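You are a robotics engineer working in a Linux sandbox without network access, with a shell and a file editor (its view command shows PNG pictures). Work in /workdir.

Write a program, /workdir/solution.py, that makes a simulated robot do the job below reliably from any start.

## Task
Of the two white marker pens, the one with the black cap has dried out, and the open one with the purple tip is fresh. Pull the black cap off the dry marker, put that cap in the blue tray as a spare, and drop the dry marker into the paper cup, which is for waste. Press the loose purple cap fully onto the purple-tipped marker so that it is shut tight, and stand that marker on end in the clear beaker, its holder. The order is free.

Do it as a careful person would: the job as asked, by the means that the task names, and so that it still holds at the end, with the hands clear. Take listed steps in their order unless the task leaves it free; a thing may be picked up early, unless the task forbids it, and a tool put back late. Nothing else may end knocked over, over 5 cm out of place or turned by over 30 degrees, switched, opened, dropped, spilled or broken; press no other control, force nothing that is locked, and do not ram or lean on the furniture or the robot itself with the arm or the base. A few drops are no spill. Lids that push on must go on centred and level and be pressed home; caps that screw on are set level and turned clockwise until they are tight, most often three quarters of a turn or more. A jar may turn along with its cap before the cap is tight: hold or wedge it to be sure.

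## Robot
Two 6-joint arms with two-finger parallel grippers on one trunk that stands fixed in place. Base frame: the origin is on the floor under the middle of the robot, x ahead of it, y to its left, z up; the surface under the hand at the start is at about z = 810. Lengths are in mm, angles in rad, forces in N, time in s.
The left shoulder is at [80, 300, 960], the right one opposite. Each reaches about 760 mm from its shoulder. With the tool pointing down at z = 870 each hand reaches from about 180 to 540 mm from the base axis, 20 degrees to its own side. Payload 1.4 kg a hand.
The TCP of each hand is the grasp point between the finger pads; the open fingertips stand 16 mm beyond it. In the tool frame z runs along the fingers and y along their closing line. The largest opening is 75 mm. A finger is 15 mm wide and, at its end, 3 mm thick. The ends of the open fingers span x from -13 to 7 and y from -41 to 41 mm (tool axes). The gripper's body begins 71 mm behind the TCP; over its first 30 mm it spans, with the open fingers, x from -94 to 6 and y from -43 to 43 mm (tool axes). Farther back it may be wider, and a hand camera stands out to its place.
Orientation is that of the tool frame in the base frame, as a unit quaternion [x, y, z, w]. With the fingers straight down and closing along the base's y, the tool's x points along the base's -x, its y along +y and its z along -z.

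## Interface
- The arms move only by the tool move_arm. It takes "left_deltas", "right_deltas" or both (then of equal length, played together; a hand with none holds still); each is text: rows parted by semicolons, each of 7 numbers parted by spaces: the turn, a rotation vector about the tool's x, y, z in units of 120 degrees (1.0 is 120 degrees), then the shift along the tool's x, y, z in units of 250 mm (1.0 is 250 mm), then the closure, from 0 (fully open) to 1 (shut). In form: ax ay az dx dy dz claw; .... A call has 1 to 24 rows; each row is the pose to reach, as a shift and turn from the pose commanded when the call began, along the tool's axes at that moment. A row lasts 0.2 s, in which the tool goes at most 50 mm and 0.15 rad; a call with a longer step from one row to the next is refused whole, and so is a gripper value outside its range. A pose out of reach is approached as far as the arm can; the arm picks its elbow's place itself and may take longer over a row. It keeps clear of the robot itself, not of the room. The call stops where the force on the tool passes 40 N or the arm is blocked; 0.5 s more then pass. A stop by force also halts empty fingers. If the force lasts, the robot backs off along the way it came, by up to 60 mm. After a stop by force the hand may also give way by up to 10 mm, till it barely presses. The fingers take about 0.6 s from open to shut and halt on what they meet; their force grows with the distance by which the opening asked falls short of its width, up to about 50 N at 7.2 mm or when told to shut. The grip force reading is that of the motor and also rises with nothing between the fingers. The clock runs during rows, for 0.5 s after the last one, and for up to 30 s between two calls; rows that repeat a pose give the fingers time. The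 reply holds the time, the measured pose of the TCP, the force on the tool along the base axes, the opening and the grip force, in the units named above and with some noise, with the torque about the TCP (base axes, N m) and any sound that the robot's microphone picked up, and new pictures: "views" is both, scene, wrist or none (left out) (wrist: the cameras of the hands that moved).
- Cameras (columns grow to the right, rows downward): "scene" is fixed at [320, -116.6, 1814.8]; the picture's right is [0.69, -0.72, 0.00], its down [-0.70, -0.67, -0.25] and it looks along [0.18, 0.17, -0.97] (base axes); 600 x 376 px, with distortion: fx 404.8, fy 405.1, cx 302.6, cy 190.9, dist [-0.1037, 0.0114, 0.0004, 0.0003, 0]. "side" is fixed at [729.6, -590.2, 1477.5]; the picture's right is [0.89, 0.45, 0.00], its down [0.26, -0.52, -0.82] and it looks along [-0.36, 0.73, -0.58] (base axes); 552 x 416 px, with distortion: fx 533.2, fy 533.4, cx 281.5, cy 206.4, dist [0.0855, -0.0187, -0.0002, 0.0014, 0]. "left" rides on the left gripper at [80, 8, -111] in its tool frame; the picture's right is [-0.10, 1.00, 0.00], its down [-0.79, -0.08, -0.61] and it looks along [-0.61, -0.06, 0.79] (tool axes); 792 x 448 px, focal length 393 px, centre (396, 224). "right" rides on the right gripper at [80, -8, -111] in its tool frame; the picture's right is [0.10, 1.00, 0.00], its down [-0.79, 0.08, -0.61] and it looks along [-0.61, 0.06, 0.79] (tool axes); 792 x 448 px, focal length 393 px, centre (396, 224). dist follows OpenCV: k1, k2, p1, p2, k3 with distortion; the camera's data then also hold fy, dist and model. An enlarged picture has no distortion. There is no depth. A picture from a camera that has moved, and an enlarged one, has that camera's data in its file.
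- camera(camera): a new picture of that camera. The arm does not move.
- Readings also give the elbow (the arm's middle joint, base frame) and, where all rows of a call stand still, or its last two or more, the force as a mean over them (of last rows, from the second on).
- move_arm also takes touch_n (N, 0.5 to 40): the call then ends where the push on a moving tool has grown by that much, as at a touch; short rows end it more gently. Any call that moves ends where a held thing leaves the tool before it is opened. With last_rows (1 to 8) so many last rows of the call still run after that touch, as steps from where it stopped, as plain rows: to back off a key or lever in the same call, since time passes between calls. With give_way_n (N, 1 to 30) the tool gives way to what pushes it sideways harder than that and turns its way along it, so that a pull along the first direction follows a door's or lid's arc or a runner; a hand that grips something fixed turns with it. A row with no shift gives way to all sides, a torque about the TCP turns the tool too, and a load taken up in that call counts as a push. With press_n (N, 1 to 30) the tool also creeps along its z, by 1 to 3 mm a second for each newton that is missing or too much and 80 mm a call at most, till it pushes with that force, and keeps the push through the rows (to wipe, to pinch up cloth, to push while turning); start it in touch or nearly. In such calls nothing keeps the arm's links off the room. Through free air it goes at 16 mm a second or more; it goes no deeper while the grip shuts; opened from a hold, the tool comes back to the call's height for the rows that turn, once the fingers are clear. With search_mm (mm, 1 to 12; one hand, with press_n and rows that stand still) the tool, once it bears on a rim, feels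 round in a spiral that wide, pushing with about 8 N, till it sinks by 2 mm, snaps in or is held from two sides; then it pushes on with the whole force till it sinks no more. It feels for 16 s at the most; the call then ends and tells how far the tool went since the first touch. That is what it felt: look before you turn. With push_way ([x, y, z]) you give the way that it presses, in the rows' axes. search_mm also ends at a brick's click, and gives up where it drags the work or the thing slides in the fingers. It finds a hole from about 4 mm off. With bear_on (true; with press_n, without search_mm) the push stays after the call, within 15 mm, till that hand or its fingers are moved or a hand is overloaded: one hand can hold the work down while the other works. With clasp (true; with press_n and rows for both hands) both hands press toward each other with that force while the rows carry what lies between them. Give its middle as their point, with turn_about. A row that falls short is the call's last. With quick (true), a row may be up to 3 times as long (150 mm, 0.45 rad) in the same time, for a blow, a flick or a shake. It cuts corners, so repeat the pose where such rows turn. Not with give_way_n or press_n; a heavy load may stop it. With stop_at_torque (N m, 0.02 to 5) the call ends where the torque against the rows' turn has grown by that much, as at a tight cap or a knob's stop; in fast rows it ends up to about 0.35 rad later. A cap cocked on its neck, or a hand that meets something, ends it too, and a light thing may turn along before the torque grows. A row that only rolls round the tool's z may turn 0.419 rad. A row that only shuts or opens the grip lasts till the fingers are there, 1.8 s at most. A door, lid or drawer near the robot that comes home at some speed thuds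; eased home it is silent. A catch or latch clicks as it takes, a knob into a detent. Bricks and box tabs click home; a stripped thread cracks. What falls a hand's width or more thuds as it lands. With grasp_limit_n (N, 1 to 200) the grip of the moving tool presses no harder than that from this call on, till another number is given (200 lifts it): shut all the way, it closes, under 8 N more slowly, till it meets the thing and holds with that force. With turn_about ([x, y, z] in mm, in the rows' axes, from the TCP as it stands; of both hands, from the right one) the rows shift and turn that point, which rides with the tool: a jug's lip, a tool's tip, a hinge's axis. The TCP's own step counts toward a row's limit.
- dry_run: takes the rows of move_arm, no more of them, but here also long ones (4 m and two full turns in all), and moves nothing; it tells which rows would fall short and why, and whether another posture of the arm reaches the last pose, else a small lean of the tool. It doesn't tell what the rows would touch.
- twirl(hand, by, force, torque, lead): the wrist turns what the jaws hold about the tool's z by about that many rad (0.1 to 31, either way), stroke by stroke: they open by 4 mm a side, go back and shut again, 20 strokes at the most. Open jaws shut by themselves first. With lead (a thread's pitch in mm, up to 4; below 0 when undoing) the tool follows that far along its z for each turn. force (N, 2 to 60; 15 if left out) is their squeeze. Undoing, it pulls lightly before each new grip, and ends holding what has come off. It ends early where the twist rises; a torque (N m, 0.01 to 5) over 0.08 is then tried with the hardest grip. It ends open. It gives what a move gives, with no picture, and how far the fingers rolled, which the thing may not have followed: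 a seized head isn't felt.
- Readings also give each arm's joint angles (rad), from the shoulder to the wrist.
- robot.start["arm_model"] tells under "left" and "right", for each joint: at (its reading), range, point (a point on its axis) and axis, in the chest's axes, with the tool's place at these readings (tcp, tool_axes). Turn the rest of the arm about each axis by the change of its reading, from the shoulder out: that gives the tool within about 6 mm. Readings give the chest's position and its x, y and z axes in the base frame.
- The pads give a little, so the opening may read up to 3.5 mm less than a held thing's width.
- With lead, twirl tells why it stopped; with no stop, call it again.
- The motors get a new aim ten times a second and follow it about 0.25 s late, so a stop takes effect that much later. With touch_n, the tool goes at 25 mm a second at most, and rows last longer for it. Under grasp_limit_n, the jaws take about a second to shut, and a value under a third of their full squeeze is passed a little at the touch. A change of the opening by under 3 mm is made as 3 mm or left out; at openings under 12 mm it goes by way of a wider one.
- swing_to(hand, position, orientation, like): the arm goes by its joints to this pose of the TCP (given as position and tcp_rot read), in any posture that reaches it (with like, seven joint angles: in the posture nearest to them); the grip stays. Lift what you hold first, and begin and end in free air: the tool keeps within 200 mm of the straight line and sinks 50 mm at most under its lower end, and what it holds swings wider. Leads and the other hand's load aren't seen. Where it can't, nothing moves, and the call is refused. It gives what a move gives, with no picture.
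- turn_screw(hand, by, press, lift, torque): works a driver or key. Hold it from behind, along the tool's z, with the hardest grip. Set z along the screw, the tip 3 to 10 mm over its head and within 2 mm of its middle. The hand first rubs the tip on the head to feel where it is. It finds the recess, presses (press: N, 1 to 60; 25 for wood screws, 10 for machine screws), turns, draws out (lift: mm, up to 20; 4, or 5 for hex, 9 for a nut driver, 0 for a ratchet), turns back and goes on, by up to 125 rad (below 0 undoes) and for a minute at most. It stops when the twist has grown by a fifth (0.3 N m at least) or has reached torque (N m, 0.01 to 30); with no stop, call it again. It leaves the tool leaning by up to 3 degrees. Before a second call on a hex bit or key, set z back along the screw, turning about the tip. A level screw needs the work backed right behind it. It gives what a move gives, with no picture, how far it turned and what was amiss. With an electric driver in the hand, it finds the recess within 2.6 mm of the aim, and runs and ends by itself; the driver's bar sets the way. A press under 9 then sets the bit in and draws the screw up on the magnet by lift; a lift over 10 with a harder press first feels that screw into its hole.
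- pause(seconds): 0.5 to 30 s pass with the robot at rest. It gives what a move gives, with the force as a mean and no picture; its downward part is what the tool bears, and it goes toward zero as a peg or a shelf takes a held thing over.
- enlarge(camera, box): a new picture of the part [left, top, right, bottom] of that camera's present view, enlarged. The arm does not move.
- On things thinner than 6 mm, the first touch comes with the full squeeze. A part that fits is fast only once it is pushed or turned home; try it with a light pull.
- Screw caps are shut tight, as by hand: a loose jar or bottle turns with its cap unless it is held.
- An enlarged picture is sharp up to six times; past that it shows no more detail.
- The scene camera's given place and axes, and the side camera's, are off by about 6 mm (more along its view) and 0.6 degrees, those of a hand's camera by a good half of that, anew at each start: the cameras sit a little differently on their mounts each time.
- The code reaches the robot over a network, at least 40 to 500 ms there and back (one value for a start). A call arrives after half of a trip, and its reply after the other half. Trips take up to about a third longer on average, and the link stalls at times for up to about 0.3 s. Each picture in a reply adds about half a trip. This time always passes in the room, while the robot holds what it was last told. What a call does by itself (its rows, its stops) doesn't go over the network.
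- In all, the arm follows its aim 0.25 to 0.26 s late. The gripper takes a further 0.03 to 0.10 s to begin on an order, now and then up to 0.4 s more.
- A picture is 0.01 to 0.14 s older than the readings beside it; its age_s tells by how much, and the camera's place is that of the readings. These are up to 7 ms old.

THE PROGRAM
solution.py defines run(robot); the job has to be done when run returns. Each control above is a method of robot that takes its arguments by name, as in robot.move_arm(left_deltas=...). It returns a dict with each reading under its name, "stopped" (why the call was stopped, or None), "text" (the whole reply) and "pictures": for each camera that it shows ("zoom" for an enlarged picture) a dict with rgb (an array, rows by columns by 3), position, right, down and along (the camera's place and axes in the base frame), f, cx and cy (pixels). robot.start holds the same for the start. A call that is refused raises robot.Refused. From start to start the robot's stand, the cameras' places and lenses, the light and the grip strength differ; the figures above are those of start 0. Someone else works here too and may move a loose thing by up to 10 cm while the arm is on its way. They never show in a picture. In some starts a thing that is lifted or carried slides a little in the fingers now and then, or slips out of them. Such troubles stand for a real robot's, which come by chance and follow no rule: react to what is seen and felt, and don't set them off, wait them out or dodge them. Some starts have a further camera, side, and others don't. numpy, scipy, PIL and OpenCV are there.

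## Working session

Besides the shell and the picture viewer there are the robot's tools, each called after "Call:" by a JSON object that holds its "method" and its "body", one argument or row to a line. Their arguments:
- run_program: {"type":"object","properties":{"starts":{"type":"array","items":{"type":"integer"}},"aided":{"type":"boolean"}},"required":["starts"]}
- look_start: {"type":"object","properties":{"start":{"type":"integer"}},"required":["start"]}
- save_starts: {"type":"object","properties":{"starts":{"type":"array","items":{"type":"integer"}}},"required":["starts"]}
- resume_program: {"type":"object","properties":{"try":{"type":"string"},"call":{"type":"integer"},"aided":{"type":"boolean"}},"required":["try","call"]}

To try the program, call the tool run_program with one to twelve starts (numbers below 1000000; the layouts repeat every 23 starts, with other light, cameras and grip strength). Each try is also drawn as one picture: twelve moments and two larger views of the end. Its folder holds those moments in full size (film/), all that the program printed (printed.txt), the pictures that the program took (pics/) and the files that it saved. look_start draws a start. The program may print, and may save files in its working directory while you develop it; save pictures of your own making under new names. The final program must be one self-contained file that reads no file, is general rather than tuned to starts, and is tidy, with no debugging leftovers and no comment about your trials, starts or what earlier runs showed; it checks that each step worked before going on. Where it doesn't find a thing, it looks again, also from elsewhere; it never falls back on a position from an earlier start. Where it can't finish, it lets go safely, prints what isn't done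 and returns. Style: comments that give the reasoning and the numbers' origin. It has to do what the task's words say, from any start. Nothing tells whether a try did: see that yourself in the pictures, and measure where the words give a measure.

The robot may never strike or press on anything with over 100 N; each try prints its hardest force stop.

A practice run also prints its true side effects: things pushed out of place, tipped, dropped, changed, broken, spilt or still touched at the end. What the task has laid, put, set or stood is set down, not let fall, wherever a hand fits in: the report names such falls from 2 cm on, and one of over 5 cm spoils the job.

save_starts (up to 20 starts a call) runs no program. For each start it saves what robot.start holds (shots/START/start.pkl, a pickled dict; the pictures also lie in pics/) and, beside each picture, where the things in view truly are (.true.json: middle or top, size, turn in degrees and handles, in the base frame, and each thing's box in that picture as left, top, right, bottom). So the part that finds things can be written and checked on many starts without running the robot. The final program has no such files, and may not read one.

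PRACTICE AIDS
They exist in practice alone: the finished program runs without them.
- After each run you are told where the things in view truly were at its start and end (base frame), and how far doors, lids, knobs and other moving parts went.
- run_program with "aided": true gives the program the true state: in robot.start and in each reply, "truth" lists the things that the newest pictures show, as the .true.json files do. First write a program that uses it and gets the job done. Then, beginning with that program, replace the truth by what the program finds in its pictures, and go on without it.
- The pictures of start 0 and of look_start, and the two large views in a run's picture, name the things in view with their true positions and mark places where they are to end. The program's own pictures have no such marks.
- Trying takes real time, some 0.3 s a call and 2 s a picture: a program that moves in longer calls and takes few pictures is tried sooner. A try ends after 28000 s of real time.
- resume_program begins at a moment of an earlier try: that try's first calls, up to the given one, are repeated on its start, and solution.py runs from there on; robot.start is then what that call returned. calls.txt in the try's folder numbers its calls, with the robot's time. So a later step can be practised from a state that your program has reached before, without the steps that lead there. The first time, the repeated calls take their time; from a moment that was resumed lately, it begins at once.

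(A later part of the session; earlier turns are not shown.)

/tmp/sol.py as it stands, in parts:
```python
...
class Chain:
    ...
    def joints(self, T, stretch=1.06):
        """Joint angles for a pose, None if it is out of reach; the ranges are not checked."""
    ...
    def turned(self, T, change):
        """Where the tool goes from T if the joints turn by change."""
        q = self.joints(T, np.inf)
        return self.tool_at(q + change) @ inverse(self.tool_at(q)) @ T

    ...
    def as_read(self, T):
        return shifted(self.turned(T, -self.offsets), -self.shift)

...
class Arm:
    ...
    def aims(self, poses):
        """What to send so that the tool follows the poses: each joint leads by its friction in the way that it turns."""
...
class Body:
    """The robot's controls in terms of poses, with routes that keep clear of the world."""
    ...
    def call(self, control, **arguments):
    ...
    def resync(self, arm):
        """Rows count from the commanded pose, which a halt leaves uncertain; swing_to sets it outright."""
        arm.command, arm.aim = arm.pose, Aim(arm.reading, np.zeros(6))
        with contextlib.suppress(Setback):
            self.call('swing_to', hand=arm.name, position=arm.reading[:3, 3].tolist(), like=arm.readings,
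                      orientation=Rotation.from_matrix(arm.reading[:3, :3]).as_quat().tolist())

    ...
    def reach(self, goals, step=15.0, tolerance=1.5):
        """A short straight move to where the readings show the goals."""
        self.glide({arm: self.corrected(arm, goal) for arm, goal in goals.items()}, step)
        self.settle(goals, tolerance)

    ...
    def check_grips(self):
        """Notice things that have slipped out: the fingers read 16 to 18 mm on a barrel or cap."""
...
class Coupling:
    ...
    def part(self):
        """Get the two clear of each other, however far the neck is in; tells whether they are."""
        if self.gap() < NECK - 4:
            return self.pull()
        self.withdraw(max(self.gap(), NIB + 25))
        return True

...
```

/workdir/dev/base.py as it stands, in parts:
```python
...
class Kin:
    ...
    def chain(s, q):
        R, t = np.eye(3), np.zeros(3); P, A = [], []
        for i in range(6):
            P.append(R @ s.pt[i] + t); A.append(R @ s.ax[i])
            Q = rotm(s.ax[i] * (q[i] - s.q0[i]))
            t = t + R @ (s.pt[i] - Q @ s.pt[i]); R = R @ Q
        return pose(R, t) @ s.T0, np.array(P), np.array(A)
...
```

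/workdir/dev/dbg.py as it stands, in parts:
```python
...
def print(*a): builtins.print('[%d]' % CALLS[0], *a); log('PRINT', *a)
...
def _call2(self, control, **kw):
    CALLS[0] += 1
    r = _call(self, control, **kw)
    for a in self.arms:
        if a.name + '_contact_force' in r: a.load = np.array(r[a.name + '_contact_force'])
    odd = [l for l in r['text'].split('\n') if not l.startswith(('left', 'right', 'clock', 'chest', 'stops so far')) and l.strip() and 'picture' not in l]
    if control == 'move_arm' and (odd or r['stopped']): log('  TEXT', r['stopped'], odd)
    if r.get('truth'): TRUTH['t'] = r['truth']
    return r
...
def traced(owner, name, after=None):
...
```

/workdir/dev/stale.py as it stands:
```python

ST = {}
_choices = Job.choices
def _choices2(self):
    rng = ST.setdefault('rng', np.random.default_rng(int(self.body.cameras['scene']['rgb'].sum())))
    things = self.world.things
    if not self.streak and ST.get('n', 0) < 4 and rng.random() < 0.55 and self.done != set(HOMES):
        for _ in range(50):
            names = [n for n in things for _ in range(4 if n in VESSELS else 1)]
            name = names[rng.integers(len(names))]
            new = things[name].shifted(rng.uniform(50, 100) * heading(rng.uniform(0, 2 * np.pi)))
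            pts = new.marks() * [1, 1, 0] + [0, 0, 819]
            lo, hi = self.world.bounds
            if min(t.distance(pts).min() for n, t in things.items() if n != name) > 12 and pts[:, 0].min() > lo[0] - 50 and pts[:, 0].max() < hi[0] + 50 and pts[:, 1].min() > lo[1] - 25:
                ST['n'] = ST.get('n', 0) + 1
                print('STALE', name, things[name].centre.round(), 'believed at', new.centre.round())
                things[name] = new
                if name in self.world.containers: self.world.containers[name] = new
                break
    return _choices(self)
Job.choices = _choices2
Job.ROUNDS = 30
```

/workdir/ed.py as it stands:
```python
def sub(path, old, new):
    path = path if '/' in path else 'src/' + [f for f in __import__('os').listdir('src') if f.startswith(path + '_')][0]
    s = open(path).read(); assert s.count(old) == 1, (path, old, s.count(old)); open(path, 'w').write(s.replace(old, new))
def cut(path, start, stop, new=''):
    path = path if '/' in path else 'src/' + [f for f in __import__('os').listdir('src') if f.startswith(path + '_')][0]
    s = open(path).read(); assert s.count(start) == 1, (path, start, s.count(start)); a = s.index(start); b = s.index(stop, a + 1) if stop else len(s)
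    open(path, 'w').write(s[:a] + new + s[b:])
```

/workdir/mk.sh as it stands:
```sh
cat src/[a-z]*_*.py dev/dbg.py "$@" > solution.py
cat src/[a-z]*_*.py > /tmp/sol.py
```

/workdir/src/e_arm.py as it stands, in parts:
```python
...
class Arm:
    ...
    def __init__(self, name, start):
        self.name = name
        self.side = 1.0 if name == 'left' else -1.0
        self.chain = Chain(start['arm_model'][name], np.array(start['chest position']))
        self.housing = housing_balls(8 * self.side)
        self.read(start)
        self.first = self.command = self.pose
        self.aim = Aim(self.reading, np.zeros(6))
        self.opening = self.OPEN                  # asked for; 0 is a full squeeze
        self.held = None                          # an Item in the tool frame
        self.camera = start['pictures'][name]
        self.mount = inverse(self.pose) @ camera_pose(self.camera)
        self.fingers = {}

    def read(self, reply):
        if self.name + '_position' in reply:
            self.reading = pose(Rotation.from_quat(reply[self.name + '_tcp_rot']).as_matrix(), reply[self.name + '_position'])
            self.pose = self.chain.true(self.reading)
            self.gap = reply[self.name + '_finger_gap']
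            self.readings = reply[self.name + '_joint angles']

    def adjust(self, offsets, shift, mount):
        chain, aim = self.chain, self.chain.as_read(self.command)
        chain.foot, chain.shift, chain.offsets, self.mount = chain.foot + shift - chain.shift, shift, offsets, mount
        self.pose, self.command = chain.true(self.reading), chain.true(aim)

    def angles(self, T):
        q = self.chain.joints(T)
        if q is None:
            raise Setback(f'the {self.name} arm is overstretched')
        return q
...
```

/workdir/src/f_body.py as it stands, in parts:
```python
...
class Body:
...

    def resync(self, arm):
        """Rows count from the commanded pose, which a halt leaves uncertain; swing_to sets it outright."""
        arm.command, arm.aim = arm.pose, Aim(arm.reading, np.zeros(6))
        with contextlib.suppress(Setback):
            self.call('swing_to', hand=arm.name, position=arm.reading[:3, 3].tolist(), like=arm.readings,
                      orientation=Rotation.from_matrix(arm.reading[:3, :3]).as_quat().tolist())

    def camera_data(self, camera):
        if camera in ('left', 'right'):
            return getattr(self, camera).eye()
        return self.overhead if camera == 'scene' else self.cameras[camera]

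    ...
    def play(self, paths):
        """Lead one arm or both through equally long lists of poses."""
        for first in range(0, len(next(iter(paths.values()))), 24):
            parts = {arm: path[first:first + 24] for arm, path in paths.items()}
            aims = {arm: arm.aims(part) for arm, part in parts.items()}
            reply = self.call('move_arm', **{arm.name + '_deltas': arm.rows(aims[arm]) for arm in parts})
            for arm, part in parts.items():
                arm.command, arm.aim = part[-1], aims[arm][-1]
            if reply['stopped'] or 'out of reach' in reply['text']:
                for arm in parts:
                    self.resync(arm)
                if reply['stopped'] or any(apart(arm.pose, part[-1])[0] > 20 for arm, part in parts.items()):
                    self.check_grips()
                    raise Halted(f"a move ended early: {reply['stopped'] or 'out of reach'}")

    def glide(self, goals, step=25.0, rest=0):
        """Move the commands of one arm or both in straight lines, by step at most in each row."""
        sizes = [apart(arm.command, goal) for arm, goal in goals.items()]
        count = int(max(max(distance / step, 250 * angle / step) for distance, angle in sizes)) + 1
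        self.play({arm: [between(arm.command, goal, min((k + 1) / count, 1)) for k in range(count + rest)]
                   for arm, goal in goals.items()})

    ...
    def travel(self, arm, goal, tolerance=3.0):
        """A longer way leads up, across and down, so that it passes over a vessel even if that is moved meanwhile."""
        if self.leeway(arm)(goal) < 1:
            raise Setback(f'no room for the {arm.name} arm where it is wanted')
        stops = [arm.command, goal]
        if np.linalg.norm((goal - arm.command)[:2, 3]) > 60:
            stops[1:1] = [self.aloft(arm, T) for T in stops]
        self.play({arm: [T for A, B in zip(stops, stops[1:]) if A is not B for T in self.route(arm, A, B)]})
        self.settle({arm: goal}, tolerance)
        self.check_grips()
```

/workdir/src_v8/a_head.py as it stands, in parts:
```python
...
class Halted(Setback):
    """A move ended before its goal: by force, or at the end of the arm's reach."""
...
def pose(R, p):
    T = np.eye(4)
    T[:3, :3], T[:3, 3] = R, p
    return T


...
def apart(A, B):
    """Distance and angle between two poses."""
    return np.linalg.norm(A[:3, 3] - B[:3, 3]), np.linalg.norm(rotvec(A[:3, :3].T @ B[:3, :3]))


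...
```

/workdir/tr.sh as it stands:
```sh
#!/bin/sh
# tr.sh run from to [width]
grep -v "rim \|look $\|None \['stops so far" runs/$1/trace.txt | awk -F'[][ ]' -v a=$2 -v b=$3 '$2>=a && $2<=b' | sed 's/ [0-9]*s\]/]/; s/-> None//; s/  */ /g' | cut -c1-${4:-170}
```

```bash
cd /workdir && cat > /tmp/e1.py <<'EOF'
from ed import *
sub('e', """        self.aim = Aim(self.reading, np.zeros(6))
        self.opening""", """        self.aim = Aim(self.reading, np.zeros(6))
        self.astray = False                       # whether the command is only estimated
        self.opening""")
sub('e', """            self.readings = reply[self.name + '_joint angles']
""", """            self.readings = reply[self.name + '_joint angles']
            self.wrench = np.r_[reply[self.name + '_contact_force'], 1000 * np.array(reply[self.name + '_wrist_torque'])]

    def sensed_command(self):
        \"\"\"The pose that the motors aim at, as their torque shows it.\"\"\"
        jacobian = self.chain.jacobian(self.chain.joints(self.pose, np.inf), self.pose[:3, 3])
        return self.chain.turned(self.pose, -jacobian.T @ self.wrench / self.STIFFNESS)

    def assume_command(self, T, astray):
        self.command, self.aim, self.astray = T, Aim(self.chain.as_read(T), np.zeros(6)), astray
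""")
cut('f', "    def resync(self, arm):", "    def camera_data", '''    def resync(self, arm):
        """Set the commanded pose outright, to where the hand is. The robot refuses this close to the other arm."""
        here = arm.pose
        with contextlib.suppress(Setback):
            self.call('swing_to', hand=arm.name, position=arm.reading[:3, 3].tolist(), like=arm.readings,
                      orientation=Rotation.from_matrix(arm.reading[:3, :3]).as_quat().tolist())
            arm.assume_command(here, astray=False)

''')
cut('f', "            for arm, part in parts.items():\n                arm.command, arm.aim", "    def glide", '''            for arm, part in parts.items():
                arm.command, arm.aim = part[-1], aims[arm][-1]
                # The next rows count from the commanded pose, which is not the one asked if the last row fell short.
                if reply['stopped'] or re.search(rf'{arm.name} hand out of reach[^(\\n]*\\b{len(part)}\\b', reply['text']):
                    arm.assume_command(arm.sensed_command(), astray=True)
            if reply['stopped'] or any(apart(arm.command, part[-1])[0] > 20 for arm, part in parts.items()):
                self.check_grips()
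                raise Halted(f"a move ended early: {reply['stopped'] or 'out of reach'}")

''')
sub('f', """        stops = [arm.command, goal]
""", """        if arm.astray:
            self.resync(arm)
        stops = [arm.command, goal]
""")
EOF
python /tmp/e1.py 2>&1 || PYTHONPATH=. python /tmp/e1.py; cat ed.py; sed -n 1,40p src/a_head.py; grep -n "resync\|astray" src/*.py
```

```text
def sub(path, old, new):
    path = path if '/' in path else 'src/' + [f for f in __import__('os').listdir('src') if f.startswith(path + '_')][0]
    s = open(path).read(); assert s.count(old) == 1, (path, old, s.count(old)); open(path, 'w').write(s.replace(old, new))
def cut(path, start, stop, new=''):
    path = path if '/' in path else 'src/' + [f for f in __import__('os').listdir('src') if f.startswith(path + '_')][0]
    s = open(path).read(); assert s.count(start) == 1, (path, start, s.count(start)); a = s.index(start); b = s.index(stop, a + 1) if stop else len(s)
    open(path, 'w').write(s[:a] + new + s[b:])
"""Uncap and bin the dry marker, keep its cap, cap the fresh marker and stand it in the beaker.

Lengths are in mm, angles in rad, forces in N; places are in the base frame unless noted.
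"""
import contextlib
import copy
import functools
import heapq
import itertools
import math
from collections import Counter, namedtuple

import cv2
import numpy as np
from scipy import ndimage
from scipy.spatial.distance import cdist
from scipy.spatial.transform import Rotation

DESK = 810.0                      # height of the desk top, from the robot's description
UP = np.array([0.0, 0.0, 1.0])
deg = math.radians

# Sizes of the things, measured in enlarged pictures.
RADIUS = 9.0                      # barrel and cap
BARREL = 90.5                     # white part, from the butt to the shoulder
NECK, NECK_RADIUS = 16.5, 6.0     # coloured part that the cap slides over
NIB = 27.5                        # shoulder to the point of the felt tip
CAP = 43.0
VESSELS = {'cup': (112.0, 44.0, 31.0), 'beaker': (130.0, 50.0, 50.0)}     # height, radius of rim and of foot
TRAY_SIDES, TRAY_HEIGHT = (180.0, 260.0), 70.0
FLOORS = {'cup': 8.0, 'beaker': 4.0, 'tray': 3.0}                         # inner floor over the desk
HOMES = {'purple marker': 'beaker', 'black cap': 'tray', 'black marker': 'cup'}


class Setback(Exception):
    """A step did not work out; the caller tidies up, looks again and goes on from what it sees."""


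class Halted(Setback):
    """A move ended before its goal: by force, or at the end of the arm's reach."""
src/e_arm.py:134:        self.astray = False                       # whether the command is only estimated
src/e_arm.py:154:    def assume_command(self, T, astray):
src/e_arm.py:155:        self.command, self.aim, self.astray = T, Aim(self.chain.as_read(T), np.zeros(6)), astray
src/f_body.py:34:    def resync(self, arm):
src/f_body.py:40:            arm.assume_command(here, astray=False)
src/f_body.py:82:                    arm.assume_command(arm.sensed_command(), astray=True)
src/f_body.py:236:        if arm.astray:
src/f_body.py:237:            self.resync(arm)
src/j_job.py:535:                self.body.resync(arm)
```

```bash
cd /workdir && cat > /tmp/e2.py <<'EOF'
from ed import *
sub('f', """                # The next rows count from the commanded pose, which is not the one asked if the last row fell short.
                if reply['stopped'] or re.search(rf'{arm.name} hand out of reach[^(\\n]*\\b{len(part)}\\b', reply['text']):
""", """                # The next rows count from the commanded pose, which is not the one asked if this call fell short.
                if reply['stopped'] or f'{arm.name} hand out of reach' in reply['text']:
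""")
sub('dev/dbg.py', """if not l.startswith(('left', 'right', 'clock', 'chest', 'stops so far')) and l.strip() and 'picture' not in l]""",
 """if 'out of reach' in l or not l.startswith(('left', 'right', 'clock', 'chest', 'stops so far')) and l.strip() and 'picture' not in l]""")
open('dev/dbg.py', 'a').write('''
SENSE = open('sense.txt', 'w')
_play0 = Body.play
def _play1(self, paths):
    _play0(self, paths)
    for a in paths:
        builtins.print(CALLS[0], a.name, len(paths), '%.1f %.1f %.3f' % (apart(a.aim.pose, a.reading)[0], *apart(a.chain.as_read(a.sensed_command()), a.aim.pose)), *(a.chain.as_read(a.sensed_command()) - a.aim.pose)[:3, 3].round(1), file=SENSE, flush=True)
Body.play = _play1
traced(Body, 'resync', lambda b, a: 'astray %s' % a.astray)
''')
EOF
PYTHONPATH=. python /tmp/e2.py; sh mk.sh dev/stale.py; ./tr.sh 044_start4 185 290 190 | grep -v "plan_grasps\|plan_insertion\|route n"
```

```text
[185] /look cup:[570. 59. 922.] beaker:[ 509. -220. 940.] tray:[509. 380. 880.] [130. 84.] black marker:black marker+ [420.8 79.1 818.9] [-0. -1. 0.] fit#48
[185] pick black marker+ [420.8 79.1 818.9] [-0. -1. 0.] grasp(left turn 180 lean 0 s 24 o 42)
[185] stand_by right
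[187] travel left T[426.8 50.1 976.6] z[ 0.18 -0.15 -0.97] x[ 0.02 0.99 -0.15] 20 off 2.4
[191] travel left T[420.7 55.1 877. ] z[-0. -0. -1.] x[0. 1. 0.] 3 off 2.3
[195] sight left black marker+ [420.8 79.1 818.9] [-0. -1. 0.] -> black marker+ [417.8 74.7 818.9] [-0.01 -1. 0. ] fit#48
[198] sight left black marker+ [417.8 74.7 818.9] [-0.01 -1. 0. ] -> black marker+ [417.1 73.5 818.9] [-0.02 -1. 0. ] fit#49
[202] lower left 15 [417.51 48.5 831.02] lag [-0.01 -1.05 3.58] F [ 2.6 -0.3 4. ]
[203] grip left 0 17.0 [415.21 48.8 830.76]
[204] TEXT stopped in row 4 (left hand): the held thing left the tool; the commanded pose is now the measured one ['stopped in row 4 (left hand): the held thing left the tool; the commanded 
[205] /pick !! the black marker slipped out of the fingers
[205] PRINT Setback: the black marker slipped out of the fingers
[205] recover 
[206] stand_by left
[208] travel left T[187.6 509.2 975. ] z[ 0.09 0.15 -0.98] x[-0.49 -0.85 -0.17] off 1.2
[208] stand_by right
[211] find_tray -> [509. 380. 880.] [130. 84.] 
[212] /look cup:[570. 59. 922.] beaker:[ 509. -220. 940.] tray:[509. 380. 880.] [130. 84.] black marker:black marker+ [416. 79.9 819. ] [-0.01 -1. 0. ] fit#51
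[212] pick black marker+ [416. 79.9 819. ] [-0.01 -1. 0. ] grasp(left turn 180 lean 0 s 24 o 42)
[212] stand_by right
[214] travel left T[421.9 50.8 975.6] z[ 0.18 -0.15 -0.97] x[ 0.02 0.99 -0.15] 20 off 3.4
[218] travel left T[415.8 55.9 877. ] z[-0. -0. -1.] x[0.01 1. 0. ] 3 off 2.6
[222] sight left black marker+ [416. 79.9 819. ] [-0.01 -1. 0. ] -> black marker+ [412.8 74.8 819. ] [-0.02 -1. 0. ] fit#51
[226] sight left black marker+ [412.8 74.8 819. ] [-0.02 -1. 0. ] -> black marker+ [413. 74.7 819. ] [-0.02 -1. 0. ] fit#52
[230] lower left 15 [412.3 49.71 830.71] lag [-0.02 -0.34 5. ] F [ 3.7 -3. 4.3]
[231] grip left 0 17.1 [409.99 50.21 830.83]
[235] find_tray -> [509. 380. 880.] [130. 84.] 
[235] /look cup:[569. 59. 922.] beaker:[ 509. -220. 940.] tray:[509. 380. 880.] [130. 84.] fit#53
[235] take_barrel left -1
[235] plan_meeting right black marker [59.8 0. 38.3] [0.87 0. 0.5 ] left black cap [24. 0. 8.] [-1. 0. 0.] [416.72 10. 810. ] -1 -> right:T[ 418. -78.9 1006.8] z[ 0.99 0.03 -0.16] x[-0.04 0.
[239] travel left T[460.6 5.6 997.3] z[ 0.43 -0.38 -0.82] x[-0.46 -0.87 0.17] off 1.0
[244] travel right T[ 396.3 -122. 1015.1] z[ 0.99 0.03 -0.16] x[-0.05 0.99 -0.1 ] off 2.4
[251] grip right 0 17.0 [ 415.19 -87.73 1005.97]
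[251] uncap 
[252] drive -0.00 -3.00 -> 4.40 aside [ 2.7 -1.2 0.8] ang 0.8 F [ 5.7 4.5 -2. ] [ 4.1 -3.7 2.9]
[253] drive 3.50 -5.00 -> 5.93 aside [ 2.5 -1. 1.1] ang 0.9 F [ 6.1 6.6 -2.6] [-2.2 -2.9 1.6]
[254] drive 4.90 -7.00 -> 6.92 aside [ 3.2 -1.4 1.1] ang 0.7 F [ 6.3 10. -1.8] [-5. -6.1 1.5]
[255] drive 6.30 -9.00 -> 8.21 aside [ 3.3 -1.5 1.1] ang 1.0 F [ 6.7 10.6 -2.7] [-6.1 -7.2 2.6]
[256] TEXT None ['heard: pop']
[256] drive 7.70 -11.00 -> 110.07 aside [18.1 -5.3 26.6] ang 21.7 F [ 1.9 2.7 -0.8] [0.9 0. 1.2]
[256] pull -> True 
[258] /look cup:[569. 59. 922.] tray:[509. 380. 880.] [130. 84.] beaker:[ 509. -220. 940.] fit#55
[258] PRINT STALE tray [509. 380. 880.] believed at [494. 476. 880.]
[258] plan_laying left black cap [24. 0. 8.] [-1. 0. 0.] [3: [494.36 475.7 880. ] .. [457.33 460.57 880. ]] 813.00 tray -> [1: T[458.1 460.6 834.7] z[ 0.21 -0. -0.98] x[-0.98 0. -0.21] .. T[
[258] deliver left [2: T[458.1 460.6 929.7] z[ 0.21 -0. -0.98] x[-0.98 0. -0.21] .. T[458.1 460.6 834.7] z[ 0.21 -0. -0.98] x[-0.98 0. -0.21]]
[258] stand_by right
[260] travel left T[458.1 460.6 929.7] z[ 0.21 -0. -0.98] x[-0.98 0. -0.21] off 1.1
[261] tray_unmoved scene -> True 
[262] tray_unmoved left -> False 
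[262] /deliver !! the tray is no longer where it was
[262] PRINT Setback: the tray is no longer where it was
[262] recover 
[265] find_tray -> [509. 361. 880.] [111. 84.] 
[265] stand_by left
[266] travel left T[391.7 150. 983.7] z[ 0.69 -0.32 -0.64] x[-0.58 0.27 -0.77] off 2.2
[266] stand_by right
[268] travel right T[ 471.7 -350. 1046. ] z[ 0.46 0.19 -0.87] x[-0.8 -0.33 -0.5 ] off 4.3
[271] find_tray -> [509. 380. 880.] [130. 84.] 
[271] /look cup:[569. 59. 922.] beaker:[ 509. -220. 940.] tray:[509. 380. 880.] [130. 84.] fit#55
[271] plan_laying left black cap [24. 0. 8.] [-1. 0. 0.] [3: [509. 380.5 880. ] .. [469.63 373.44 880. ]] 813.00 tray -> [8: T[509. 378. 830.] z[-0. -0. -1.] x[0. 1. 0.] .. T[508.6 381.2 834
[271] deliver left [2: T[509. 378. 925.] z[-0. -0. -1.] x[0. 1. 0.] .. T[509. 378. 830.] z[-0. -0. -1.] x[0. 1. 0.]]
[271] stand_by right
[273] travel left T[509. 378. 925.] z[-0. -0. -1.] x[0. 1. 0.] off 0.7
[274] tray_unmoved scene -> True 
[275] tray_unmoved left -> True 
[281] lower left 22 [508.65 377.88 832.74] lag [-0.51 0.07 5.01] F [ 0.9 -0.4 4.2]
[282] grip left 32.00 31.8 [512.87 378.3 833.17]
[285] travel left T[187.6 509.2 975. ] z[ 0.09 0.15 -0.98] x[-0.49 -0.85 -0.17] off 0.7
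[285] stand_by left
[288] find_tray -> [506. 380. 880.] [130. 84.] 
[288] occupied tray scene -> True 
[288] /look cup:[570. 59. 922.] beaker:[ 509. -220. 940.] tray:[506. 380. 880.] [130. 84.] fit#55
[288] deliver right [11: T[ 568.4 56.2 1045.4] z[ 0.42 0.76 -0.5 ] x[-0.24 -0.44 -0.87] .. T[568.4 56.2 935.4] z[ 0.42 0.76 -0.5 ] x[-0.24 -0.44 -0.87]]
[288] plan_vantage left .. [2: [-0.88 0.48 0. ] .. [ 0.88 -0.48 -0. ]] 330 -> T[ 376.3 214. 1133.9] z[ 0.58 -0.54 -0.61] x[-0.73 -0.01 -0.68] 
[289] travel left T[ 376.3 214. 1133.9] z[ 0.58 -0.54 -0.61] x[-0.73 -0.01 -0.68] off 2.5
```

Call:
{"method": "run_program", "body": {
  "starts": [3,8,9,10],
  "aided": true
}}

```text
start 3: the program ran to its end; ended at 576 s after 291 calls; force stops 0; side effects: none; picture: runs/047_start3/film.png
truly, at the start (base frame, mm): marker middle [470.0, 161.0, 819.0], turned 0.0 degrees; paper cup middle [620.0, 110.0, 866.0], turned 0.0 degrees; marker middle [500.0, -89.0, 819.0], turned 0.0 degrees; beaker middle [560.0, -170.0, 875.0], turned 0.0 degrees; parts tray middle [550.0, 430.0, 845.0], turned 90.0 degrees; experiment module middle [590.0, -390.0, 860.0], turned 0.0 degrees; marker cap middle [470.0, 108.0, 819.0], turned 0.0 degrees; marker cap middle [460.0, 70.0, 831.0], turned 0.0 degrees; first desk right drawer middle [542.0, -230.0, 691.0], slid to 0.0 (shut 0.0, open 320.0); first desk left drawer middle [542.0, 370.0, 691.0], slid to 0.0 (shut 0.0, open 320.0); first power console direct voltage knob middle [751.0, -280.0, 930.0], turned to 0.0 degrees (shut 0.0, open 240.0); first power console voltage knob middle [751.0, 330.0, 925.0], turned to -0.0 degrees (shut 0.0, open 228.0); first power console direct current switch middle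 [755.0, -180.0, 910.0], turned to -7.0 degrees (shut -7.0, open 7.0); first power console start button middle [755.0, 522.0, 890.0], slid to -0.0 (shut 0.0, open 3.0)
truly, at the end (base frame, mm): marker middle [630.0, 122.0, 872.0], turned -27.0 degrees; paper cup middle [619.0, 109.0, 866.0], turned 0.0 degrees; marker middle [559.0, -166.0, 873.0], turned 32.0 degrees; beaker middle [560.0, -170.0, 875.0], turned 0.0 degrees; parts tray middle [550.0, 430.0, 845.0], turned 90.0 degrees; marker cap middle [551.0, 433.0, 823.0], turned 89.0 degrees; fuse holder middle [459.0, -347.0, 680.0], turned -90.0 degrees; experiment module middle [590.0, -390.0, 860.0], turned 0.0 degrees
truly, parts that move: first desk right drawer slides from 0 (shut) to 320 (open) mm: 0 at the start, 0 to 0 on the way, 0 at the end; first desk left drawer slides from 0 (shut) to 320 (open) mm: 0 at the start, 0 to 0 on the way, 0 at the end; first power console direct voltage knob turns from 0 (shut) to 240 (open) degrees: 0 at the start, 0 to 0 on the way, 0 at the end; first power console voltage knob turns from 0 (shut) to 228 (open) degrees: -0 at the start, -0 to -0 on the way, -0 at the end; first power console direct current switch turns from -7 (shut) to 7 (open) degrees: -7 at the start, -7 to -7 on the way, -7 at the end; first power console start button slides from 0 (shut) to 3 (open) mm: -0 at the start, -0 to -0 on the way, -0 at the end; first reverse contactor plunger slides from 0 (shut) to 5 (open) mm: -0 at the start, -0 to -0 on the way, -0 at the end; first contactor module stop button slides from 0 (shut) to 3 (open) mm: -0 at the start, -0 to -0 on the way, -0 at the end
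[56] STALE cup [622. 112. 922.] believed at [668.  41. 922.]
[75] STALE beaker [ 563. -169.  940.] believed at [ 617. -140.  940.]
[81] Setback: something has been moved near the purple marker
[173] STALE beaker [ 563. -169.  940.] believed at [ 509. -157.  940.]
[179] Setback: the beaker is no longer where it was
[264] STALE beaker [ 563. -168.  940.] believed at [ 584. -120.  940.]
[291] The purple marker is in the beaker.
[291] The black cap is in the tray.
[291] The black marker is in the cup.

start 8: the program ran to its end; ended at 574 s after 276 calls; force stops 0; side effects: none; picture: runs/047_start8/film.png
truly, at the start (base frame, mm): marker middle [420.0, 161.0, 819.0], turned 0.0 degrees; paper cup middle [570.0, 110.0, 866.0], turned 0.0 degrees; marker middle [450.0, -89.0, 819.0], turned 0.0 degrees; beaker middle [510.0, -170.0, 875.0], turned 0.0 degrees; experiment module middle [540.0, -390.0, 860.0], turned 0.0 degrees; first desk right drawer middle [492.0, -230.0, 691.0], slid to 0.0 (shut 0.0, open 320.0); marker cap middle [420.0, 108.0, 819.0], turned 0.0 degrees; parts tray middle [500.0, 430.0, 845.0], turned 90.0 degrees; marker cap middle [410.0, 70.0, 831.0], turned 0.0 degrees; first desk left drawer middle [492.0, 370.0, 691.0], slid to 0.0 (shut 0.0, open 320.0); first power console direct voltage knob middle [701.0, -280.0, 930.0], turned to 0.0 degrees (shut 0.0, open 240.0); first power console direct current switch middle [705.0, -180.0, 910.0], turned to -7.0 degrees (shut -7.0, open 7.0); first power console voltage knob middle [701.0, 330.0, 925.0], turned to -0.0 degrees (shut 0.0, open 228.0)
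truly, at the end (base frame, mm): marker middle [550.0, 102.0, 873.0], turned 136.0 degrees; paper cup middle [570.0, 111.0, 866.0], turned 0.0 degrees; marker middle [574.0, -172.0, 873.0], turned 18.0 degrees; beaker middle [579.0, -168.0, 875.0], turned 1.0 degrees; parts tray middle [500.0, 430.0, 845.0], turned 90.0 degrees; marker cap middle [503.0, 437.0, 823.0], turned -89.0 degrees; experiment module middle [540.0, -390.0, 860.0], turned 0.0 degrees; first desk left drawer middle [492.0, 370.0, 691.0], slid to 0.0 (shut 0.0, open 320.0)
truly, parts that move: first desk right drawer slides from 0 (shut) to 320 (open) mm: 0 at the start, 0 to 0 on the way, 0 at the end; first desk left drawer slides from 0 (shut) to 320 (open) mm: 0 at the start, 0 to 0 on the way, 0 at the end; first power console direct voltage knob turns from 0 (shut) to 240 (open) degrees: 0 at the start, 0 to 0 on the way, 0 at the end; first power console direct current switch turns from -7 (shut) to 7 (open) degrees: -7 at the start, -7 to -7 on the way, -7 at the end; first power console voltage knob turns from 0 (shut) to 228 (open) degrees: -0 at the start, -0 to -0 on the way, -0 at the end; first voltmeter input switch turns from -7 (shut) to 7 (open) degrees: -7 at the start, -7 to -7 on the way, -7 at the end; first reverse contactor plunger slides from 0 (shut) to 5 (open) mm: -0 at the start, -0 to -0 on the way, -0 at the end; first power console start button slides from 0 (shut) to 3 (open) mm: -0 at the start, -0 to -0 on the way, -0 at the end
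[102] STALE cup [568. 111. 922.] believed at [594. 172. 922.]
[154] STALE beaker [ 578. -169.  940.] believed at [ 499. -191.  940.]
[160] Setback: the beaker is no longer where it was
[187] STALE cup [569. 111. 922.] believed at [527.  55. 922.]
[276] The purple marker is in the beaker.
[276] The black cap is in the tray.
[276] The black marker is in the cup.

start 9: the program ran to its end; ended at 404 s after 192 calls; force stops 0; side effects: none; picture: runs/047_start9/film.png
truly, at the start (base frame, mm): marker middle [470.0, 161.0, 819.0], turned 0.0 degrees; paper cup middle [620.0, 110.0, 866.0], turned 0.0 degrees; marker middle [500.0, -89.0, 819.0], turned 0.0 degrees; beaker middle [560.0, -170.0, 875.0], turned 0.0 degrees; parts tray middle [550.0, 430.0, 845.0], turned 90.0 degrees; experiment module middle [590.0, -390.0, 860.0], turned 0.0 degrees; marker cap middle [470.0, 108.0, 819.0], turned 0.0 degrees; marker cap middle [460.0, 70.0, 831.0], turned 0.0 degrees; first desk right drawer middle [542.0, -230.0, 691.0], slid to 0.0 (shut 0.0, open 320.0); first desk left drawer middle [542.0, 370.0, 691.0], slid to 0.0 (shut 0.0, open 320.0); first power console direct voltage knob middle [751.0, -280.0, 930.0], turned to 0.0 degrees (shut 0.0, open 240.0); first power console voltage knob middle [751.0, 330.0, 925.0], turned to -0.0 degrees (shut 0.0, open 228.0); first power console direct current switch middle [755.0, -180.0, 910.0], turned to -7.0 degrees (shut -7.0, open 7.0); first power console start button middle [755.0, 522.0, 890.0], slid to -0.0 (shut 0.0, open 3.0)
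truly, at the end (base frame, mm): marker middle [470.0, 161.0, 819.0], turned 0.0 degrees; paper cup middle [620.0, 110.0, 866.0], turned 0.0 degrees; marker middle [503.0, -90.0, 819.0], turned 180.0 degrees; beaker middle [560.0, -170.0, 875.0], turned 0.0 degrees; marker cap middle [470.0, 108.0, 819.0], turned 0.0 degrees; marker cap middle [523.0, -297.0, 899.0], turned -2.0 degrees; first desk right drawer middle [542.0, -230.0, 691.0], slid to 0.0 (shut 0.0, open 320.0); first power console direct current switch middle [755.0, -180.0, 910.0], turned to -7.0 degrees (shut -7.0, open 7.0); first power console direct voltage knob middle [751.0, -280.0, 930.0], turned to 0.0 degrees (shut 0.0, open 240.0); experiment module middle [590.0, -390.0, 860.0], turned 0.0 degrees; fuse holder middle [459.0, -347.0, 680.0], turned -90.0 degrees
truly, parts that move: first desk right drawer slides from 0 (shut) to 320 (open) mm: 0 at the start, 0 to 0 on the way, 0 at the end; first desk left drawer slides from 0 (shut) to 320 (open) mm: 0 at the start, 0 to 0 on the way, 0 at the end; first power console direct voltage knob turns from 0 (shut) to 240 (open) degrees: 0 at the start, 0 to 0 on the way, 0 at the end; first power console voltage knob turns from 0 (shut) to 228 (open) degrees: -0 at the start, -0 to -0 on the way, -0 at the end; first power console direct current switch turns from -7 (shut) to 7 (open) degrees: -7 at the start, -7 to -7 on the way, -7 at the end; first power console start button slides from 0 (shut) to 3 (open) mm: -0 at the start, -0 to -0 on the way, -0 at the end; first reverse contactor plunger slides from 0 (shut) to 5 (open) mm: -0 at the start, -0 to -0 on the way, -0 at the end; first contactor module stop button slides from 0 (shut) to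 3 (open) mm: -0 at the start, -0 to -0 on the way, -0 at the end
[57] STALE beaker [ 559. -169.  940.] believed at [ 647. -159.  940.]
[111] STALE beaker [ 559. -169.  940.] believed at [520. -78. 940.]
[111] Setback: no free way for the left arm
[114] Setback: no free way for the left arm
[116] Setback: no free way for the left arm
[118] Setback: no free way for the left arm
[120] Setback: no free way for the left arm
[122] Setback: no free way for the left arm
[124] Setback: no free way for the left arm
[126] Setback: no free way for the left arm
[126] Setback: no free way for the left arm
[158] Setback: no free way for the left arm
[158] Setback: no free way for the left arm
[192] NOT DONE: the purple marker is not seen in the beaker.
[192] NOT DONE: the black cap is not seen in the tray.
[192] NOT DONE: the black marker is not seen in the cup.

start 10: the program ran to its end; ended at 525 s after 306 calls; force stops 0; side effects: none; picture: runs/047_start10/film.png
truly, at the start (base frame, mm): marker middle [420.0, 111.0, 819.0], turned 0.0 degrees; paper cup middle [570.0, 60.0, 866.0], turned 0.0 degrees; marker middle [450.0, -139.0, 819.0], turned 0.0 degrees; beaker middle [510.0, -220.0, 875.0], turned 0.0 degrees; parts tray middle [500.0, 380.0, 845.0], turned 90.0 degrees; first desk left drawer middle [492.0, 320.0, 691.0], slid to 0.0 (shut 0.0, open 320.0); first desk right drawer middle [492.0, -280.0, 691.0], slid to 0.0 (shut 0.0, open 320.0); experiment module middle [540.0, -440.0, 860.0], turned 0.0 degrees; marker cap middle [420.0, 58.0, 819.0], turned 0.0 degrees; marker cap middle [410.0, 20.0, 831.0], turned 0.0 degrees; first power console voltage knob middle [701.0, 280.0, 925.0], turned to -0.0 degrees (shut 0.0, open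 228.0); first power console direct voltage knob middle [701.0, -330.0, 930.0], turned to 0.0 degrees (shut 0.0, open 240.0); first power console direct current switch middle [705.0, -230.0, 910.0], turned to -7.0 degrees (shut -7.0, open 7.0); first power console start button middle [705.0, 472.0, 890.0], slid to -0.0 (shut 0.0, open 3.0)
truly, at the end (base frame, mm): marker middle [580.0, 74.0, 872.0], turned -46.0 degrees; paper cup middle [570.0, 59.0, 866.0], turned 0.0 degrees; marker middle [511.0, -220.0, 873.0], turned 33.0 degrees; beaker middle [510.0, -220.0, 875.0], turned 0.0 degrees; parts tray middle [500.0, 380.0, 845.0], turned 90.0 degrees; marker cap middle [496.0, 382.0, 823.0], turned 90.0 degrees; fuse holder middle [409.0, -397.0, 680.0], turned -90.0 degrees; experiment module middle [540.0, -440.0, 860.0], turned 0.0 degrees; marker cap middle [511.0, -220.0, 926.0], turned -19.0 degrees
truly, parts that move: first desk left drawer slides from 0 (shut) to 320 (open) mm: 0 at the start, 0 to 0 on the way, 0 at the end; first desk right drawer slides from 0 (shut) to 320 (open) mm: 0 at the start, 0 to 0 on the way, 0 at the end; first power console voltage knob turns from 0 (shut) to 228 (open) degrees: -0 at the start, -0 to -0 on the way, -0 at the end; first power console direct voltage knob turns from 0 (shut) to 240 (open) degrees: 0 at the start, 0 to 0 on the way, 0 at the end; first power console direct current switch turns from -7 (shut) to 7 (open) degrees: -7 at the start, -7 to -7 on the way, -7 at the end; first power console start button slides from 0 (shut) to 3 (open) mm: -0 at the start, -0 to -0 on the way, -0 at the end; first reverse contactor plunger slides from 0 (shut) to 5 (open) mm: -0 at the start, -0 to -0 on the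 way, -0 at the end; first contactor module stop button slides from 0 (shut) to 3 (open) mm: -0 at the start, -0 to -0 on the way, -0 at the end
[209] STALE beaker [ 512. -219.  940.] believed at [ 420. -180.  940.]
[259] STALE beaker [ 512. -219.  940.] believed at [ 585. -157.  940.]
[278] STALE tray [506. 385. 880.] believed at [529. 333. 880.]
[306] The purple marker is in the beaker.
[306] The black cap is in the tray.
[306] The black marker is in the cup.
```

```bash
cd /workdir && ./tr.sh 047_start9 100 160 230 | grep -v "plan_grasps\|plan_insertion" | head -50; cat runs/047_start*/sense.txt | python -c "
import sys, numpy as np
rows=[l.split() for l in sys.stdin]
a=np.array([[float(v) for v in r[2:]] for r in rows])
for lo,hi in ((0,15),(15,30),(30,60),(60,200)):
    m=(a[:,1]>=lo)&(a[:,1]<hi)
    if m.any(): print(lo,hi,m.sum(),'err mm',np.percentile(a[m,2],[50,90,100]),'rad',np.percentile(a[m,3],[50,90,100]), a[m,4:].mean(0).round(1))
"
```

```text
[106] lower left 15 [499.49 -48.8 829.31] lag [-0.38 0.16 1.53] F [ 3.4 -0.8 3.1]
[107] grip left 0 16.4 [498.39 -49.7 829.1 ]
[111] find_tray -> [556. 433. 880.] [126. 86.] 
[111] /look black marker:black marker+ [469.3 129. 819. ] [ 0. -1. 0.] cup:[617. 110. 922.] beaker:[ 559. -169. 940.] tray:[556. 433. 880.] [126. 86.] fit#40
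[111] PRINT STALE beaker [ 559. -169. 940.] believed at [520. -78. 940.]
[111] bring_together left right
[111] plan_meeting left purple marker [-55.9 0. 55. ] [-0.79 0. 0.62] right purple cap [10.7 -0. 34.6] [-0.5 0. -0.87] [466. 10. 810.] 1 -> left:T[476.5 19.9 994.7] z[ 0.5 -0.73 -0.47] x[ 0.48 0.68 -0.55] right:T[ 467.2 -92.9 1003
[111] stand_by right
[111] travel left T[480.2 74.2 986.7] z[ 0.5 -0.73 -0.47] x[ 0.48 0.68 -0.55] !! no free way for the left arm
[111] /bring_together !! no free way for the left arm
[111] PRINT Setback: no free way for the left arm
[111] recover 
[114] find_tray -> [556. 433. 880.] [126. 86.] 
[114] /look black marker:black marker+ [469.3 129. 819. ] [ 0. -1. 0.] beaker:[520.3 -77.5 940. ] cup:[617. 109. 922.] tray:[556. 433. 880.] [126. 86.] fit#40
[114] bring_together left right
[114] plan_meeting left purple marker [-55.9 0. 55. ] [-0.79 0. 0.62] right purple cap [10.7 -0. 34.6] [-0.5 0. -0.87] [466. 10. 810.] 1 -> left:T[443.1 23.4 990.9] z[ 0.63 -0.62 -0.47] x[ 0.37 0.77 -0.52] right:T[452.4 -89.4 997.
[114] stand_by right
[114] travel left T[437.8 77.8 984.6] z[ 0.63 -0.62 -0.47] x[ 0.37 0.77 -0.52] !! no free way for the left arm
[114] /bring_together !! no free way for the left arm
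[114] PRINT Setback: no free way for the left arm
[114] recover 
[116] find_tray -> [556. 433. 880.] [126. 86.] 
[116] /look black marker:black marker+ [469.3 129. 819. ] [ 0. -1. 0.] beaker:[520.3 -77.5 940. ] cup:[617. 109. 922.] tray:[556. 433. 880.] [126. 86.] fit#40
[116] put_aside left
[116] plan_laying left purple marker [-55.9 0. 55. ] [-0.79 0. 0.62] [14: [466. 10. 810.] .. [ 506. -120. 810.]] 810.00 -> [3: T[419.4 10. 828.4] z[ 0.64 -0. -0.77] x[-0.77 0. -0.64] .. T[429.5 71. 856.3] z[ 0.32 -0.19 -0.93] x[-0
[116] stand_by right
[116] travel left T[419.4 10. 878.4] z[ 0.64 -0. -0.77] x[-0.77 0. -0.64] !! no free way for the left arm
[116] /put_aside !! no free way for the left arm
[116] PRINT Setback: no free way for the left arm
[116] recover 
[118] find_tray -> [556. 433. 880.] [126. 86.] 
[118] /look black marker:black marker+ [469.3 129. 819. ] [ 0. -1. 0.] beaker:[520.3 -77.5 940. ] cup:[617. 109. 922.] tray:[556. 433. 880.] [126. 86.] fit#40
[118] put_aside left
[118] plan_laying left purple marker [-55.9 0. 55. ] [-0.79 0. 0.62] [14: [466. 10. 810.] .. [ 506. -120. 810.]] 810.00 -> [3: T[419.4 10. 828.4] z[ 0.64 -0. -0.77] x[-0.77 0. -0.64] .. T[429.5 71. 856.3] z[ 0.32 -0.19 -0.93] x[-0
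[118] stand_by right
[118] travel left T[419.4 10. 878.4] z[ 0.64 -0. -0.77] x[-0.77 0. -0.64] !! no free way for the left arm
[118] /put_aside !! no free way for the left arm
[118] PRINT Setback: no free way for the left arm
[118] recover 
[120] find_tray -> [556. 433. 880.] [ 85. 126.] 
[120] /look black marker:black marker+ [469.3 129. 819. ] [ 0. -1. 0.] beaker:[520.3 -77.5 940. ] cup:[617. 109. 922.] tray:[556. 433. 880.] [ 85. 126.] fit#40
[120] put_aside right
[120] plan_laying right purple cap [10.7 -0. 34.6] [-0.5 0. -0.87] [14: [466. 10. 810.] .. [ 506. -120. 810.]] 810.00 -> [4: T[463. 44.8 847.4] z[ 0.19 0.32 -0.93] x[-0.46 -0.8 -0.37] .. T[460.1 13.4 844.2] z[ 0.37 -0.21 -0.91] x[
[120] stand_by left
[120] travel left T[521. 250. 989.2] z[ 0.22 -0.45 -0.87] x[-0.39 0.78 -0.5 ] !! no free way for the left arm
[120] /stand_by !! no free way for the left arm
[120] /put_aside !! no free way for the left arm
[120] PRINT Setback: no free way for the left arm
[120] recover 
[122] find_tray -> [556. 433. 880.] [126. 86.] 
0 15 561 err mm [ 16.4  48.7 104.9] rad [0.064 0.193 0.414] [-1.   1.1  2. ]
15 30 42 err mm [13.25 24.58 35.8 ] rad [0.0565 0.0958 0.176 ] [-2.4  0.5 -3.1]
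30 60 42 err mm [10.75 23.08 50.2 ] rad [0.045  0.0936 0.174 ] [ 3.3 -1.7  3.1]
60 200 19 err mm [17.  30.  35.8] rad [0.079  0.1148 0.127 ] [ 0.5 -3.8 12.5]
```

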